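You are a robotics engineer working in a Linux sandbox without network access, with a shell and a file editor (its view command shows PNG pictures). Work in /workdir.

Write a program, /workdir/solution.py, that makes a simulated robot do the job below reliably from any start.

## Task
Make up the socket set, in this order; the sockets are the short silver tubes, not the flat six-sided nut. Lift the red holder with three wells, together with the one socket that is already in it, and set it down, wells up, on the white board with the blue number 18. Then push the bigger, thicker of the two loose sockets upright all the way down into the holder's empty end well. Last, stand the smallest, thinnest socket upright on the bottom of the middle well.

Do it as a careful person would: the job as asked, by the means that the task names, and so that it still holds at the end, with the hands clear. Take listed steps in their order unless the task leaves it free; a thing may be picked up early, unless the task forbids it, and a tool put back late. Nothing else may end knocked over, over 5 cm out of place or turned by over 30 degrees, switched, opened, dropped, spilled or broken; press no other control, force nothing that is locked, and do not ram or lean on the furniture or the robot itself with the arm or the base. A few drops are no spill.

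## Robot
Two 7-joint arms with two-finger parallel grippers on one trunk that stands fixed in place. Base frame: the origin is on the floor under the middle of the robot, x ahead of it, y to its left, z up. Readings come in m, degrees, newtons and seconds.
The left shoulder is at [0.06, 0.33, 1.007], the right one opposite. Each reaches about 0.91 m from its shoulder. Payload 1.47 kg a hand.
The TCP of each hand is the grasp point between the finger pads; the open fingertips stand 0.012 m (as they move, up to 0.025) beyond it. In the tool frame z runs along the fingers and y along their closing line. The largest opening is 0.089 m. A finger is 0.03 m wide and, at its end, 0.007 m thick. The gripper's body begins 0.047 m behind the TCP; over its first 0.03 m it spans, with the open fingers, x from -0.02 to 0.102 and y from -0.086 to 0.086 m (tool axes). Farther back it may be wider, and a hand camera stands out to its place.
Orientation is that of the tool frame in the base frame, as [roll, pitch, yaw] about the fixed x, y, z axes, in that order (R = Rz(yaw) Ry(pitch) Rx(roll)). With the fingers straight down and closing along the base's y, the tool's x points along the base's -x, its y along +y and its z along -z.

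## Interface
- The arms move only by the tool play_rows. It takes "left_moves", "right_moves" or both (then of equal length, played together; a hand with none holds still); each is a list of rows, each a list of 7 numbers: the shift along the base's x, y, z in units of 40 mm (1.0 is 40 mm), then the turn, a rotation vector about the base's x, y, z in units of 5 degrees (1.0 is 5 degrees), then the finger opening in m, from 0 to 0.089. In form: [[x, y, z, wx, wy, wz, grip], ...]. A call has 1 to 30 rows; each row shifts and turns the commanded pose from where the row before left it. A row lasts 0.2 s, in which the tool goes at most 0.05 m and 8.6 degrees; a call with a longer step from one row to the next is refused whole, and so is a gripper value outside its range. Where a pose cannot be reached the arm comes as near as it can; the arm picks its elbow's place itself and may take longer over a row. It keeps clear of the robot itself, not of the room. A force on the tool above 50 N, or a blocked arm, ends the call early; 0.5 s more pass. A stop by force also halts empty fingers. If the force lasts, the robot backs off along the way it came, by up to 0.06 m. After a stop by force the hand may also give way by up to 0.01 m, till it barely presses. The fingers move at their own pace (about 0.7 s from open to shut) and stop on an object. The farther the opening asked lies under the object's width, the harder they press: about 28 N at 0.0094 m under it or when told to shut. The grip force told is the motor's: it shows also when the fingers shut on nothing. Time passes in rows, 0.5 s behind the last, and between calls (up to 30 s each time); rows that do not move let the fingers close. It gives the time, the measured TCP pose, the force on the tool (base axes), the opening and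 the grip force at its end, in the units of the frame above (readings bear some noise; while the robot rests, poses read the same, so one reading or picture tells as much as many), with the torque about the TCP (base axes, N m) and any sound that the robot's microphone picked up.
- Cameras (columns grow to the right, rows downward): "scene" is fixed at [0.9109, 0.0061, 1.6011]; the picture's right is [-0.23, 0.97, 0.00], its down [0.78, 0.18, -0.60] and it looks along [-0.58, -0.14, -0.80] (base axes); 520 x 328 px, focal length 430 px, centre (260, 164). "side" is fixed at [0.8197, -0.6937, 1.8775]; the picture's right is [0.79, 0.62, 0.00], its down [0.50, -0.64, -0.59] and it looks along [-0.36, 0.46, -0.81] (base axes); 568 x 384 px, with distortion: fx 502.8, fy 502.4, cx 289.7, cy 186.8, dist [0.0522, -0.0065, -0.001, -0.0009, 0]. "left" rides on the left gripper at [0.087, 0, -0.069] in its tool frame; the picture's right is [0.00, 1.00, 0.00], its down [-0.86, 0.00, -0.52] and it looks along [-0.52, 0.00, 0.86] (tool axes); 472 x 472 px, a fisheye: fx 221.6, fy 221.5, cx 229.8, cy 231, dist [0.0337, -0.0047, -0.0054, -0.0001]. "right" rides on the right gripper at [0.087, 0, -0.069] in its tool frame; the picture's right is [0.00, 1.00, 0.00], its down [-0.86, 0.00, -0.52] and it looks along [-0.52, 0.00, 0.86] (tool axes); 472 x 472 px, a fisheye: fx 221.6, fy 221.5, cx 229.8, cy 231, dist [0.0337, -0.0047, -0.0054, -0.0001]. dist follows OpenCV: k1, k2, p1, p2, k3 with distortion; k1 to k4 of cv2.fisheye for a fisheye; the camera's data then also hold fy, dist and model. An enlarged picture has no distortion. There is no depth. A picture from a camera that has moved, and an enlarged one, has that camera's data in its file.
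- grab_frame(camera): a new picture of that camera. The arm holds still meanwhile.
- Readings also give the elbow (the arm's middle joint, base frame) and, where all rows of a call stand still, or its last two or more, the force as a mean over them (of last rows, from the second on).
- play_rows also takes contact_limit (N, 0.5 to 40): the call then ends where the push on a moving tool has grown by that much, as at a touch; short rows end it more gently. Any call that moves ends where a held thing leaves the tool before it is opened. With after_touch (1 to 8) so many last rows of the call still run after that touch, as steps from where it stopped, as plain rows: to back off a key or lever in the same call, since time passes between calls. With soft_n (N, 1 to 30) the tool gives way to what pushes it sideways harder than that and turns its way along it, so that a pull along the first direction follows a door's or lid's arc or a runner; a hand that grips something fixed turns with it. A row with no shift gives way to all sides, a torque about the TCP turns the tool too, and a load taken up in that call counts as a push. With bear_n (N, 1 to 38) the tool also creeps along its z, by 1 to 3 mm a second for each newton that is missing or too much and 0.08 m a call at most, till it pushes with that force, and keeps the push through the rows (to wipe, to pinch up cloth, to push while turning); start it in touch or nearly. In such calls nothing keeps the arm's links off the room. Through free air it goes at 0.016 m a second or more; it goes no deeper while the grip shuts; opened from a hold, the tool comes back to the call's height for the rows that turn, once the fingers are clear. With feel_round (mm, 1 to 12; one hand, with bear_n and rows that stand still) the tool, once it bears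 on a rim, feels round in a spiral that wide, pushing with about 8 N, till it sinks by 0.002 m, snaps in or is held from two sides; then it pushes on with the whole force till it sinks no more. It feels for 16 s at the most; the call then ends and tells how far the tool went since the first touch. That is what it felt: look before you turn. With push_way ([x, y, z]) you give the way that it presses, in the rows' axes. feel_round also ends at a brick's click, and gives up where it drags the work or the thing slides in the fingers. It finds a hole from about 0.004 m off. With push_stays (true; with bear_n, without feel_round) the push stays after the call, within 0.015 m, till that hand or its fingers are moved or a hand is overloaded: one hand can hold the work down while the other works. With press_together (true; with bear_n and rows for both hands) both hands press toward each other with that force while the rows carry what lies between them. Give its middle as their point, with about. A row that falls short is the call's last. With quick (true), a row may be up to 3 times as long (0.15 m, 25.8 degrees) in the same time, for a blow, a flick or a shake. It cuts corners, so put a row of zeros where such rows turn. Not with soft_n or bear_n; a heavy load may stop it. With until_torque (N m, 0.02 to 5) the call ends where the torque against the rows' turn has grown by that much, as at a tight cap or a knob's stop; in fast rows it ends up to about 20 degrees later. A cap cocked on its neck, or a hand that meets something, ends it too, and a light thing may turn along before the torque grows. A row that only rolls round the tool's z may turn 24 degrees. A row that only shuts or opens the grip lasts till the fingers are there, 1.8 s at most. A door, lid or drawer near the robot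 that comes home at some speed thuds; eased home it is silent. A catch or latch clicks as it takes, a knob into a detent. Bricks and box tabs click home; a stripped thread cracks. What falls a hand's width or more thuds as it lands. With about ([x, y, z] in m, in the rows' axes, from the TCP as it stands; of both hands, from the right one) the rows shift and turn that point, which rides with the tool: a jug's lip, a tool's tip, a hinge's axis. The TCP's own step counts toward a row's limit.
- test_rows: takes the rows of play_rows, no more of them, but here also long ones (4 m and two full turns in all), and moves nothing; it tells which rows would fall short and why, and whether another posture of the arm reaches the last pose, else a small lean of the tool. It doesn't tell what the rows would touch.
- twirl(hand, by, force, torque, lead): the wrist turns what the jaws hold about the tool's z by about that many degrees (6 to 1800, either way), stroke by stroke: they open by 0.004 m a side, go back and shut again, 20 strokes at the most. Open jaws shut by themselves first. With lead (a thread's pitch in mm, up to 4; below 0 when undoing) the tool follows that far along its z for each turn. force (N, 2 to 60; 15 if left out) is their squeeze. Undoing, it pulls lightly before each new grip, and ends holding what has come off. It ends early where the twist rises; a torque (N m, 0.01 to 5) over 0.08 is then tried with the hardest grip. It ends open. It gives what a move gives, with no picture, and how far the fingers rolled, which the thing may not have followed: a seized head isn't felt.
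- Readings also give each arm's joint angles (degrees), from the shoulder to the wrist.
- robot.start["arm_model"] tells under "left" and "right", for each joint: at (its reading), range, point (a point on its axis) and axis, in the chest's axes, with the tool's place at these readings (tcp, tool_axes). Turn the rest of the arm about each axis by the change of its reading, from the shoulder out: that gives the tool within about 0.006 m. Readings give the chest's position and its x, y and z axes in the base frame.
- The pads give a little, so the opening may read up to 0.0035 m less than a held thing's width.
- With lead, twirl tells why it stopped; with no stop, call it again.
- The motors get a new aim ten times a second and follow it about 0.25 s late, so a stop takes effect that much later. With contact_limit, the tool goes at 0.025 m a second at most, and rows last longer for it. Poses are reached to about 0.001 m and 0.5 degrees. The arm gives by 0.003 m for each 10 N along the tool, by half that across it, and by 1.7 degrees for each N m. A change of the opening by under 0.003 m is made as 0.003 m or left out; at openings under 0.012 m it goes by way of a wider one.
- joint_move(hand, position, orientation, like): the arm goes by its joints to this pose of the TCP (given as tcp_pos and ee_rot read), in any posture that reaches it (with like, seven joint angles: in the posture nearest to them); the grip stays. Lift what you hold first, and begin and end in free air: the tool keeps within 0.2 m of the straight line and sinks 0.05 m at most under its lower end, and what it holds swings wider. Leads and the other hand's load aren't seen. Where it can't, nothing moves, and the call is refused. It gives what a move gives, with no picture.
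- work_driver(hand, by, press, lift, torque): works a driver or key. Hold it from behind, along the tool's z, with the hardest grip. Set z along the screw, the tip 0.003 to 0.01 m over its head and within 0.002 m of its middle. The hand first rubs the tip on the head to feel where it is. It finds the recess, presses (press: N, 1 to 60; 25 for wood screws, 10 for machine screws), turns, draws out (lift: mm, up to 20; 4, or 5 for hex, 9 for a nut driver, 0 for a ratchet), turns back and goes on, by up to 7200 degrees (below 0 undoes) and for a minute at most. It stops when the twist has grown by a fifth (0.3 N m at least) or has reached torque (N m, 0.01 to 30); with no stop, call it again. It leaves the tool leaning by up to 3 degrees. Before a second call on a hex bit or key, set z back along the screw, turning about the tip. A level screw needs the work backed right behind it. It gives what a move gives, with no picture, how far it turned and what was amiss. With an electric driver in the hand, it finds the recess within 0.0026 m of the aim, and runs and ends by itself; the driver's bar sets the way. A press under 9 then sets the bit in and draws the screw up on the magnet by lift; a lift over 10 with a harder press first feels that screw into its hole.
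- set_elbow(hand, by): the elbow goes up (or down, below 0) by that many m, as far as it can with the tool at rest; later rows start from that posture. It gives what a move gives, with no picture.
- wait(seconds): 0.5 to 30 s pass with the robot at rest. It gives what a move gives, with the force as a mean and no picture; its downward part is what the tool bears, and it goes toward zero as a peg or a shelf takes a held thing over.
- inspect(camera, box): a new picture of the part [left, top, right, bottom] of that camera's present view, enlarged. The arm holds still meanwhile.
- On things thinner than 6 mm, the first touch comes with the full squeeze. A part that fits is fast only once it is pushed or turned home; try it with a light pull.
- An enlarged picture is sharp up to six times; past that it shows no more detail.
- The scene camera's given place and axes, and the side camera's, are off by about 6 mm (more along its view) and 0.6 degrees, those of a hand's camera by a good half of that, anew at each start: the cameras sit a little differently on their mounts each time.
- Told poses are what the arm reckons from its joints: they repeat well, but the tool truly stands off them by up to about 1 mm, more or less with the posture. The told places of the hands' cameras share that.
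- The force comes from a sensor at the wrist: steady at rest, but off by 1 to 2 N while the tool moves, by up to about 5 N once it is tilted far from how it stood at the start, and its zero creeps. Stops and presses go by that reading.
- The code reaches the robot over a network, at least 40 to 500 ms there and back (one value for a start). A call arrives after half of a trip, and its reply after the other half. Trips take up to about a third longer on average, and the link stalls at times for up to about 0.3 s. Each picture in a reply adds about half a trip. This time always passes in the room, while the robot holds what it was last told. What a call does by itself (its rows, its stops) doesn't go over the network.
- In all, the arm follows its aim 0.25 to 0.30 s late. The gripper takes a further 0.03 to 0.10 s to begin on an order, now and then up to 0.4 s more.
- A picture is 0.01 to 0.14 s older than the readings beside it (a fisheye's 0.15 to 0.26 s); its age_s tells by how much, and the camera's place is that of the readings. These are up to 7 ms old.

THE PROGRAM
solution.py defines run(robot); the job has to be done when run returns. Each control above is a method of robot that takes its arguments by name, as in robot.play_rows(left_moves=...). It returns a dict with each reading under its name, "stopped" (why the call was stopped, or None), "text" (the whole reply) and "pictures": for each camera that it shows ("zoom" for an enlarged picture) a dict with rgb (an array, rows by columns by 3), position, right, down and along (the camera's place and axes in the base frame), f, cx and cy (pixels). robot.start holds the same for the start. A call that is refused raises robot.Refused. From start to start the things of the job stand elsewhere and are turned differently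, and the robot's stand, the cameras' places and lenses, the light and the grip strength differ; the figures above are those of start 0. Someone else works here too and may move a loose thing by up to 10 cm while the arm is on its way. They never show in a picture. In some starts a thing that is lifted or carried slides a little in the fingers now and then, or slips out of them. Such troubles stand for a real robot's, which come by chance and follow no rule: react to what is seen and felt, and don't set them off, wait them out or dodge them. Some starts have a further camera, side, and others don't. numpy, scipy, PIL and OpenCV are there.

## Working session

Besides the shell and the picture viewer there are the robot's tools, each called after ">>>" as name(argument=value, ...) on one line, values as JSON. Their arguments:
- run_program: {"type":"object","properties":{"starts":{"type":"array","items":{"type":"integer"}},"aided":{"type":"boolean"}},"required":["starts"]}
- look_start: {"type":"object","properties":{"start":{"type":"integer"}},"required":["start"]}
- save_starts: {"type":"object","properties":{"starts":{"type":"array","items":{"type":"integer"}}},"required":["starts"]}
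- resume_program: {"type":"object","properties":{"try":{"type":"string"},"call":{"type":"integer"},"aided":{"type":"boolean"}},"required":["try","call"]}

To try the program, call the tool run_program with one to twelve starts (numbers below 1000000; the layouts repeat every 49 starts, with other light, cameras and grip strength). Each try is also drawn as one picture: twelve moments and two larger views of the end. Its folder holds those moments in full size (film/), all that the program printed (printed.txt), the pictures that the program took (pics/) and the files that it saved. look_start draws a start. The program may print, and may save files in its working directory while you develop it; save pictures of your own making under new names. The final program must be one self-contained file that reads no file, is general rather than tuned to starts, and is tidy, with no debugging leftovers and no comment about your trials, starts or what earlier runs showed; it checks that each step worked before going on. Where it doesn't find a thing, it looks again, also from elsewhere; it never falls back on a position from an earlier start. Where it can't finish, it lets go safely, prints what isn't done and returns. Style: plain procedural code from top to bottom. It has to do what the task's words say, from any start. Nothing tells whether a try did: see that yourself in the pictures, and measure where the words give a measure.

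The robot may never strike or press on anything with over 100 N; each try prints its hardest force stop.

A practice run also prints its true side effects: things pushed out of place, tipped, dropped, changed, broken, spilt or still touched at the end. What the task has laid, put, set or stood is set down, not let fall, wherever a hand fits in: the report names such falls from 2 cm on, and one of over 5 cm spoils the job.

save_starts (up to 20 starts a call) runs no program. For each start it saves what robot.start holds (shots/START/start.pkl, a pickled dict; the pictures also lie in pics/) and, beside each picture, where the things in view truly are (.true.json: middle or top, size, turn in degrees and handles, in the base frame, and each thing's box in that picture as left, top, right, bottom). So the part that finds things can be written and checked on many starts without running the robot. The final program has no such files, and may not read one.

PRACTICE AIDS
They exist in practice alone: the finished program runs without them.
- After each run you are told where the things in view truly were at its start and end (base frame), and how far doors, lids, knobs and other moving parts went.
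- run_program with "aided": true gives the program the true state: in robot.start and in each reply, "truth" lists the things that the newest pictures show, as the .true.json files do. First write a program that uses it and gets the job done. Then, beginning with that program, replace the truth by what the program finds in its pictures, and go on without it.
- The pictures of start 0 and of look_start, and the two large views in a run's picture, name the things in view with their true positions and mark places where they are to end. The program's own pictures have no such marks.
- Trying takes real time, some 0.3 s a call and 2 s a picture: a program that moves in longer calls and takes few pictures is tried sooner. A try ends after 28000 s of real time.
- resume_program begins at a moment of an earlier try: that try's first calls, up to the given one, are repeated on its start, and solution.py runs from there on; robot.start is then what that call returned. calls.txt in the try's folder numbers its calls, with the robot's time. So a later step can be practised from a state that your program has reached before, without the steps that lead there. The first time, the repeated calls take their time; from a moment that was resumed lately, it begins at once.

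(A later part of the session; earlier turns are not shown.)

```bash
cd /workdir; ls; wc -l dev/core.py; cat dev/preset.py
```

```text
__pycache__
dev
pics
runs
shots
solution.py
start0
1495 dev/core.py
```

```bash
cd /workdir; sed -n 1,520p dev/core.py
```

```text
"""Make up the socket set: holder onto the board, big socket into its end well, small one into the middle.

A tool pose is [x, y, z, heading, tilt]: the jaws close level, heading is the compass direction of
the hand camera from the TCP, and tilt swings the fingertips that way for more reach.
A thing's place is [x, y, z of its underside, yaw]. Lengths are in metres, angles in degrees.
"""
from itertools import product
from types import SimpleNamespace

import cv2
import numpy as np
from scipy.ndimage import binary_dilation, gaussian_filter1d, label, map_coordinates, maximum_filter1d
from scipy.optimize import least_squares
from scipy.spatial import cKDTree
from scipy.spatial.transform import Rotation

# The bench and the parts
BENCH = 0.78
BLOCK = {"holder": (0.12, 0.04, 0.016), "board": (0.2, 0.14, 0.012)}
WELL = {"seated": -0.04, "small": 0.0, "big": 0.04}     # along the holder, from its middle
WELL_FLOOR = 0.003
SOCKET_HEIGHT = 0.034
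RING = {"seated": (0.0085, 0.01345), "big": (0.0091, 0.014), "small": (0.00535, 0.0099)}
WIDTH = {"holder": 0.04, "seated": 0.026, "big": 0.027, "small": 0.019}
NUMBER_OFFSET = 0.052                                   # the blue digits, along the board

# The robot
SHOULDER = {"left": np.array([0.06, 0.33, 1.007]), "right": np.array([0.06, -0.33, 1.007])}
SIDE = {"left": 1, "right": -1}
CAMERA_PLACE = np.array([0.087, 0.0, -0.069])
CAMERA_AXES = np.array([[0, 1, 0], [-0.856, 0, -0.517], [-0.517, 0, 0.856]]).T
OPEN = 0.089
TRAVEL_Z = 0.93
TILT_RANGE = (-40, 60)                                  # beyond these the camera or the wrist meets the bench
MOST_STRETCH = 0.645                                    # from shoulder to wrist
USUAL_POSTURE = [25, -14, 0, 109, 0, 84, 25]
WORK_CENTRE, WORK_HALF = np.array([0.62, -0.08]), (0.42, 0.5)
LANE = [(0.31, -0.035), (0.36, 0.02), (0.42, -0.015), (0.47, 0.045), (0.53, -0.04), (0.58, 0.01),
        (0.63, 0.05), (0.67, -0.025), (0.72, 0.03), (0.76, -0.01), (0.79, 0.04)]      # uneven, unlike the bench's slots
UP = np.array([0.0, 0.0, 1.0])
MOST_STEPS, MOST_SURVEYS = 70, 14


# ---------------------------------------------------------------- geometry

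def wrap(angle):
    return (angle + 180) % 360 - 180


def along(angle):
    return np.array([np.cos(np.radians(angle)), np.sin(np.radians(angle)), 0.0])


def unit(vectors):
    return vectors / (np.linalg.norm(vectors, axis=-1, keepdims=True) + 1e-9)


def bearing(hand, point):
    return np.degrees(np.arctan2(point[1] - SHOULDER[hand][1], point[0] - SHOULDER[hand][0]))


def distance(a, b):
    return float(np.hypot(a[0] - b[0], a[1] - b[1]))


def make_pose(hand, point, heading, tilt=0.0):
    """A tool pose whose heading is counted from the middle of the wrist's range."""
    outward = bearing(hand, point)
    return np.array([*point[:3], outward + wrap(heading - outward), tilt])


def raised(pose, by):
    return pose + [0, 0, by, 0, 0]


def axes(pose):
    return Rotation.from_euler("ZY", [pose[3], -pose[4]], degrees=True).as_matrix() * [1, -1, -1]


def fingertip(opening):
    """How far the fingertips stand beyond the TCP; the fingers swing on 55 mm links."""
    return np.sqrt(0.055 ** 2 - (0.0355 - (OPEN - opening) / 2) ** 2) - 0.03


def wrist(hand, pose):
    way = axes(pose)[:, 2]
    arm = pose[:3] - SHOULDER[hand]
    return pose[:3] - 0.247 * way - 0.076 * unit(arm - (arm @ way) * way)


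def stretch(hand, pose):
    return np.linalg.norm(wrist(hand, pose) - SHOULDER[hand])


def reachable(hand, pose):
    twist = abs(pose[3] - bearing(hand, pose))
    return twist <= 140 - abs(pose[4]) / 2 and all(0.24 < stretch(hand, p) < MOST_STRETCH
                                                   for p in (pose, raised(pose, 0.05)))


def at_height(hand, pose, z):
    """The pose at another height, drawn in toward the shoulder if the arm is too short for it."""
    pose = raised(pose, z - pose[2])
    while stretch(hand, pose) > MOST_STRETCH:
        pose[:3] -= 0.002 * along(bearing(hand, pose))
    return pose


def well_place(holder, name):
    return np.array([*(holder[:3] + WELL[name] * along(holder[3]) + WELL_FLOOR * UP), 0.0])


def on_block(name, place, point, margin=0.0):
    """Whether points lie over the footprint of the holder or the board, grown by the margin."""
    offset = np.asarray(point)[..., :2] - place[:2]
    return ((abs(offset @ along(place[3])[:2]) < BLOCK[name][0] / 2 + margin)
            & (abs(offset @ along(place[3] + 90)[:2]) < BLOCK[name][1] / 2 + margin))


def top_points(name, place):
    """Points that cover a thing's top."""
    if name in BLOCK:
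        length, width, height = BLOCK[name]
        u, v = np.meshgrid(np.linspace(-length / 2, length / 2, 21), np.linspace(-width / 2, width / 2, 11))
        return place[:3] + height * UP + np.outer(u, along(place[3])) + np.outer(v, along(place[3] + 90))
    return place[:3] + SOCKET_HEIGHT * UP + RING[name][1] * np.array([along(a) for a in range(0, 360, 20)])


# ---------------------------------------------------------------- motion

def tool_frame(s, hand):
    turn = Rotation.from_euler("xyz", s.now[hand + "_ee_rot"], degrees=True).as_matrix()
    return np.array(s.now[hand + "_tcp_pos"]), turn


def tool_pose(s, hand):
    point, turn = tool_frame(s, hand)
    rough = s.heading[hand]
    heading = np.degrees(np.arctan2(turn[0, 1], -turn[1, 1]))
    return np.array([*point, rough + wrap(heading - rough), np.degrees(np.arctan2(turn[2, 0], -turn[2, 2]))])


def play(s, hand, rows, **options):
    s.now = s.robot.play_rows(**{hand + "_moves": rows}, **options)
    return s.now["stopped"]


def still(s, hand, count):
    return [[0.0] * 6 + [s.grip[hand]]] * count


def rows_through(s, hand, poses):
    point, turn = tool_frame(s, hand)
    rows = []
    for pose in poses:
        spin = Rotation.from_matrix(axes(pose) @ turn.T).as_rotvec(degrees=True)
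        rows.append([*((pose[:3] - point) / 0.04).tolist(), *(spin / 5).tolist(), s.grip[hand]])
        point, turn = pose[:3], axes(pose)
    return rows


def holding(s, hand):
    return s.held is not None and s.held.hand == hand and s.now[hand + "_gripper_width"] > WIDTH[s.held.name] - 0.005


def pacing(path, step):
    """For each pose of a line: how many rows it takes to get there."""
    legs = np.diff(path, axis=0)
    return np.append(0, np.cumsum(np.maximum(np.linalg.norm(legs[:, :3], axis=1) / step, abs(legs[:, 3:]).sum(1) / 7.5)))


def poses_at(path, marks, shares):
    return np.column_stack([np.interp(shares * marks[-1], marks, column) for column in path.T])


def can_follow(s, hand, path):
    """Whether the arm can follow a line of poses from where it is."""
    path = np.vstack([tool_pose(s, hand), path])
    rows = rows_through(s, hand, poses_at(path, pacing(path, 0.045), np.linspace(0, 1, 31)[1:]))
    try:
        return "short" not in s.robot.test_rows(**{hand + "_moves": rows})["text"]
    except s.robot.Refused:
        return False


def glide(s, hand, path):
    """Follow a line of poses through free air from where the hand is, easing in and out."""
    loaded = holding(s, hand)
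    askew = np.array(rows_through(s, hand, [tool_pose(s, hand)])[0][:6])
    if np.linalg.norm(askew) > 0.6:
        count = int(np.linalg.norm(askew) / 1.5) + 1
        play(s, hand, [[*(askew / count).tolist(), s.grip[hand]]] * count + still(s, hand, 2))
    path = np.vstack([tool_pose(s, hand), path])
    marks = pacing(path, 0.022 if loaded else 0.045)
    count = 1.5 * max(marks[-1], 1)
    calls = int(np.ceil(count / 27))
    t = np.linspace(0, 1, int(np.ceil(count / calls)) + 1)[1:]
    for call in range(calls):
        poses = poses_at(path, marks, (call + t * t * (3 - 2 * t)) / calls)
        stopped = play(s, hand, rows_through(s, hand, poses) + still(s, hand, 2))
        s.heading[hand] = poses[-1, 3]
        if stopped or (loaded and not holding(s, hand)):
            raise RuntimeError(stopped or "the part left the fingers")


def move(s, hand, goal, within=0.004):
    """Go straight to a pose."""
    for _ in range(3):
        glide(s, hand, [goal])
        miss = goal - tool_pose(s, hand)
        if np.linalg.norm(miss[:3]) < within and abs(miss[3:]).max() < 2:
            return
    if np.linalg.norm(miss[:3]) > max(within, 0.004) or abs(miss[3:]).max() > 3:
        raise RuntimeError(f"the {hand} hand does not get to its pose")


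def feel_down(s, hand, depth, force, step=0.001):
    """Go down by that depth at most; true if the force was met on the way. No push is left on."""
    point = tool_frame(s, hand)[0]
    way = -UP - 0.2 * along(bearing(hand, point)) * (force > 10)     # a hard push bends the arm outward
    count = int(np.clip(np.ceil(depth / step), 1, 28))
    rows = [[*(way * depth / count / 0.04).tolist(), 0, 0, 0, s.grip[hand]]] * count
    if play(s, hand, rows + still(s, hand, 2), contact_limit=force):
        return True
    lag = tool_frame(s, hand)[0][2] - (point[2] - depth)
    if lag > 0.003:
        play(s, hand, [[*(-way * lag / 0.04).tolist(), 0, 0, 0, s.grip[hand]]] + still(s, hand, 2))
    return False


def set_grip(s, hand, opening):
    s.grip[hand] = float(opening)
    play(s, hand, still(s, hand, 3))


def rise(s, hand):
    pose = tool_pose(s, hand)
    if pose[2] < TRAVEL_Z - 0.005:
        move(s, hand, at_height(hand, pose, TRAVEL_Z), 0.01)


def unwind(s, hand):
    """Bring an empty arm back to its usual posture, high over the bench, if it has wound itself up."""
    joints = s.now[hand + "_joint angles"]
    if abs(joints[2]) > 60 or abs(joints[4]) > 90 or joints[5] < 0:
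        pose, middle = tool_pose(s, hand), [0.42, 0.14 * SIDE[hand], 1.1]
        glide(s, hand, [at_height(hand, pose, max(pose[2], TRAVEL_Z)), [*middle, *pose[3:]]])
        s.now = s.robot.joint_move(hand=hand, position=middle, orientation=[180, 0, 0], like=USUAL_POSTURE)
        s.heading[hand] = 0.0


def gate_pose(hand):
    return make_pose(hand, [0.46, 0.25 * SIDE[hand], 1.1], 0)


def park(s, hand):
    if hand not in s.parked:
        unwind(s, hand)
        rise(s, hand)
        move(s, hand, gate_pose(hand))
        move(s, hand, make_pose(hand, [0.36, 0.57 * SIDE[hand], 1.15], 35 * SIDE[hand]))
        s.parked.add(hand)


def use(s, hand):
    """Give this hand the bench to itself."""
    park(s, "left" if hand == "right" else "right")
    s.hand = hand
    if hand in s.parked:
        s.parked.remove(hand)
        move(s, hand, gate_pose(hand))
    unwind(s, hand)


def travel(s, hand, goal):
    """Take an empty hand over the clutter and down to a pose."""
    use(s, hand)
    rise(s, hand)
    if goal[2] < TRAVEL_Z - 0.005:
        move(s, hand, at_height(hand, goal, TRAVEL_Z))
    move(s, hand, goal)


# ---------------------------------------------------------------- pictures

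def project(pic, points):
    offset = np.asarray(points) - pic["position"]
    x, y, z = offset @ pic["right"], offset @ pic["down"], offset @ pic["along"]
    k = pic.get("dist")
    if pic.get("model") == "fisheye":
        radius = np.hypot(x, y) + 1e-9
        angle = np.arctan2(radius, z)
        scale = angle * np.polyval([*k[::-1], 1], angle ** 2) / radius
    else:
        scale = 1 / np.maximum(z, 1e-3)
        if k is not None:
            scale = scale * (1 + k[0] * np.minimum((x * x + y * y) * scale ** 2, 1))
    return np.stack([pic["cx"] + pic["f"] * x * scale, pic["cy"] + pic.get("fy", pic["f"]) * y * scale], -1)


def mounted(pic, mount):
    """A hand camera's picture, placed by the tool's pose and the mount's error (mm, degrees)."""
    point, turn = pic["tool"]
    view = turn @ CAMERA_AXES @ Rotation.from_rotvec(mount[3:], degrees=True).as_matrix()
    return dict(pic, position=point + turn @ (CAMERA_PLACE + mount[:3] / 1000),
                right=view[:, 0], down=view[:, 1], along=view[:, 2])


def photo(s, camera, centre=None, radius=0.0):
    """A new picture, enlarged to what lies within the radius of a point if one is given."""
    lens = s.robot.start["pictures"][camera]
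    rig = {"camera": camera}
    if camera in SIDE:
        rig["tool"] = tool_frame(s, camera)
        lens = mounted(dict(lens, **rig), s.mount[camera])
    if centre is None:
        pic = s.robot.grab_frame(camera=camera)["pictures"][camera]
    else:
        rim = project(lens, centre[:3] + radius * np.array([along(a) for a in range(0, 360, 30)]))
        size = lens["rgb"].shape[1::-1]
        low = np.clip(rim.min(0), 0, np.subtract(size, 60))
        high = np.clip(rim.max(0), low + 59, size)
        pic = s.robot.inspect(camera=camera, box=[int(v) for v in (*low, *high)])["pictures"]["zoom"]
    pic = dict(pic, **rig)
    return mounted(pic, s.mount[camera]) if camera in SIDE else pic


def brightness(rgb):
    return np.log(rgb.mean(2) + 15.0)


def redness(rgb):
    rgb = rgb.astype(np.float32)
    return np.clip((rgb[..., 0] - rgb[..., 1:].max(2)) / (rgb[..., 0] + 12), 0, 0.55) / 0.55


def blueness(rgb):
    rgb = rgb.astype(np.float32)
    return np.clip((rgb[..., 2] - rgb[..., 0]) / (rgb[..., 2] + 20) * 3 - 0.4, 0, 1)


def sample(pic, image, points):
    pixels = project(pic, points)
    return map_coordinates(image, [pixels[..., 1], pixels[..., 0]], order=1, mode="nearest")


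def level_grid(centre, half, step, z):
    x, y = np.meshgrid(centre[0] + np.arange(-half[0], half[0], step),
                       centre[1] + np.arange(-half[1], half[1], step), indexing="ij")
    return np.stack([x, y, np.full_like(x, z)], -1)


def plan_view(pic, grid):
    """The picture laid on a level grid, and how well it shows each cell (0 to 1)."""
    pixels = project(pic, grid).astype(np.float32)
    image = cv2.remap(pic["rgb"], pixels[..., 0], pixels[..., 1], cv2.INTER_CUBIC).astype(np.float32)
    rays = grid - pic["position"]
    rays /= np.linalg.norm(rays, axis=-1, keepdims=True)
    weight = np.clip((-rays[..., 2] - 0.45) / 0.4, 0, 1) ** 2
    weight *= ((pixels > 2) & (pixels < np.subtract(pic["rgb"].shape[1::-1], 3))).all(-1)
    if "tool" in pic:
        ahead = rays @ pic["along"]
        slope = rays @ pic["down"] / np.maximum(ahead, 1e-3)
        weight *= (ahead > 0.53) * np.select([slope < 0.12, slope < 0.7], [1, 0.1])   # fingers and body
    return image, weight


def mosaic(pics, grid, feature):
    """The weighted mean of a feature over several pictures' plan views."""
    total, weights = 0.0, 0.0
    for pic in pics:
        image, weight = plan_view(pic, grid)
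        total, weights = total + weight * feature(image.clip(0)), weights + weight
    return (total / (weights + (0.3 if len(pics) > 1 else 0.005))).astype(np.float32)


# ---------------------------------------------------------------- finding things from afar

def correlate(image, kernel):
    return cv2.filter2D(image.astype(np.float32), -1, kernel.astype(np.float32))


def ring_score(image, name):
    """For a plan view in 1 mm cells: how much each cell looks like the middle of a socket's top."""
    gx, gy = np.gradient(cv2.GaussianBlur(brightness(image), (0, 0), 0.7))
    edge = (gx + 1j * gy) / (np.hypot(gx, gy) + 0.025)
    cells = np.arange(-18, 19) * 0.001
    spot = cells[:, None] + 1j * cells
    score = 1.0
    for order, radius in enumerate(RING[name], 1):      # the bore is darker; the outside may be either
        band = np.exp(-0.5 * ((abs(spot) - radius) / 0.0006) ** 2)
        kernel = band / band.sum() * np.exp(1j * order * np.angle(spot))
        field = abs(edge) * np.exp(1j * order * np.angle(edge))
        score = score * (correlate(field.real, kernel.real) + correlate(field.imag, kernel.imag)).clip(0)
    return cv2.dilate(np.sqrt(score), np.ones((4, 4)))


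def spot_rings(pics, name, centre, half, base):
    """Likely places of an upright socket as (score, place), the best first."""
    grid = level_grid(centre, half, 0.001, base + SOCKET_HEIGHT)
    score = cv2.GaussianBlur(mosaic(pics, grid, lambda image: ring_score(image, name)), (0, 0), 1.5)
    peaks = np.argwhere((score == cv2.dilate(score, np.ones((25, 25)))) & (score > 0.25))
    found = [(float(score[i, j]), np.array([*grid[i, j, :2], base, 0.0])) for i, j in peaks]
    return sorted(found, key=lambda entry: -entry[0])


def spot_block(pics, name, centre, half, base):
    """The likeliest place of the holder or the board as (score, place)."""
    length, width, height = BLOCK[name]
    grid = level_grid(centre, half, 0.002, base + height)
    if name == "holder":
        colour = mosaic(pics, grid, redness)
    else:
        colour = mosaic(pics, grid, blueness)
        slopes = [mosaic(pics, grid, lambda image: np.tanh(6 * np.gradient(
            cv2.GaussianBlur(brightness(image), (0, 0), 1.2), axis=axis))) for axis in (0, 1)]
    cells = np.arange(-68, 69) * 0.002
    best = (0.0, None)
    for yaw in range(0, 180 if name == "holder" else 360, 4):
        c, n = along(yaw)[:2]
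        u, v = cells[:, None] * c + cells * n, cells * c - cells[:, None] * n
        outside = np.maximum(abs(u) - length / 2, abs(v) - width / 2)
        if name == "holder":
            body, surround = outside < 0, (outside > 0.003) & (outside < 0.012)
            score = correlate(colour, body / body.sum() - 1.5 * surround / surround.sum())
        else:
            body = (abs(u - NUMBER_OFFSET) < 0.03) & (abs(v) < 0.021)
            surround = (outside < 0) & ~((abs(u - NUMBER_OFFSET) < 0.038) & (abs(v) < 0.03))
            score = correlate(colour, body / body.sum() - 4 * surround / surround.sum()).clip(-1, 0.4)
            edge = np.exp(-0.5 * (outside / 0.002) ** 2)
            for slope, outward in zip(slopes, np.gradient(outside / 0.002)):
                score -= 1.5 * correlate(slope, edge * outward / edge.sum())
        i, j = np.unravel_index(score.argmax(), score.shape)
        if score[i, j] > best[0]:
            best = (float(score[i, j]), np.array([*grid[i, j, :2], base, yaw]))
    return best


def relief(pics):
    """Stereo over one hand's survey: points that stand above the bench, and points on it."""
    step, half = 0.00175, 0.28
    heights = BENCH + np.arange(-0.021, 0.16, 0.0035)
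    mix = np.array([[0.58, 0.58, 0.58], [1.8, -1.8, 0], [0.9, 0.9, -1.8]], np.float32)   # stresses colour
    views = []
    for pic in pics:
        grid = level_grid(pic["position"], (half, half), step, BENCH)
        image, weight = plan_view(pic, grid)
        seen = weight > 0.11
        image = cv2.transform(image * float(128 / np.median(image[seen])), mix)
        detail = cv2.GaussianBlur(image, (0, 0), 0.5) - cv2.GaussianBlur(image, (0, 0), 2.5)
        views.append((pic["position"], grid, detail * seen[..., None]))

    def agreement(a, b):
        return cv2.blur(cv2.transform(a * b, np.ones((1, 3), np.float32)), (5, 5))

    clouds = []
    for eye, grid, detail in views:
        others = sorted(views, key=lambda view: np.linalg.norm(view[0] - eye))[1:5]
        energy = agreement(detail, detail) + 45
        match = []
        for z in heights:
            scores = []
            for other, _, other_detail in others:
                spread = (other[2] - BENCH) / (other[2] - z)
                scale = spread * (eye[2] - z) / (eye[2] - BENCH)
                shift = ((eye - other)[:2] * spread + half * (1 - scale)) / step
                moved = cv2.warpAffine(other_detail, np.array([[scale, 0, shift[1]], [0, scale, shift[0]]]),
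                                       detail.shape[:2], flags=cv2.INTER_LINEAR | cv2.WARP_INVERSE_MAP)
                scores.append(2 * agreement(detail, moved) / (energy + agreement(moved, moved)))
            match.append(np.sort(scores, 0)[-2:].mean(0))
        match = np.array(match)
        z = heights[match.argmax(0)]
        rival = np.where(abs(heights[:, None, None] - z) > 0.0125, match, -1).max(0)
        sure = (match.max(0) > 0.5) & (match.max(0) > rival + 0.1)
        clouds.append(eye + (grid[sure] - eye) * ((eye[2] - z[sure]) / (eye[2] - BENCH))[:, None])
    points = np.vstack(clouds)
    level = points[abs(points[:, 2] - BENCH) < 0.005]
    points = points[points[:, 2] > BENCH + 0.008]
    votes = sum(np.isfinite(cKDTree(cloud).query(points, distance_upper_bound=0.004)[0]) for cloud in clouds)
    points = points[votes >= 3]
    company = cKDTree(points).query(points, k=30)[0][:, -1]
    return points[company < 0.007], level


def height_map(cloud):
    """How high things stand over each 4 mm cell of the bench, specks left out."""
    grid = level_grid(WORK_CENTRE, np.add(WORK_HALF, 0.1), 0.004, BENCH)
    cells = np.round((cloud[:, :2] - grid[0, 0, :2]) / 0.004).astype(int).clip(0, np.subtract(grid.shape[:2], 1))
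    height = np.zeros(grid.shape[:2])
    np.maximum.at(height, tuple(cells.T), cloud[:, 2] - BENCH)
    patches = label(binary_dilation(height > 0))[0]
    return height * (np.bincount(patches[height > 0], minlength=patches.max() + 1)[patches] > 4 + 120 * height)


def map_points(height):
    return (level_grid(WORK_CENTRE, np.add(WORK_HALF, 0.1), 0.004, BENCH) + height[..., None] * UP)[height > 0]


# ---------------------------------------------------------------- measuring things from close by

def edge_offsets(pic, image, points, normals, span, signed):
    """Along each normal: where the image falls most steeply (or changes, if unsigned), and how steeply."""
    steps = np.linspace(-span, span, 33)
    profile = sample(pic, image, points[:, None] + normals[:, None] * steps[:, None])
    fall = -gaussian_filter1d(profile, 2, axis=1, order=1) / (steps[1] - steps[0]) / 1000
    fall = np.where(np.reshape(signed, (-1, 1)), fall, abs(fall))
    index = fall.argmax(1)
    return steps[index], fall.max(1) * ((index > 0) & (index < 32))


def fit_ring(pic, name, top, reach=0.012, hinge=None):
    """Fit a socket's top face near a point and at its height: its middle, its axis and the share of edge seen.

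    With a hinge, the socket is in the fingers and may have swung about that axis.
    """
    image = cv2.GaussianBlur(brightness(pic["rgb"]), (0, 0), 0.8)
    inner, outer = RING[name]
    circle = np.array([along(a) for a in np.arange(0, 360, 7.5)])
    spots = level_grid(top, (reach, reach), 0.001, top[2]).reshape(-1, 1, 3)
    best = -np.inf
```

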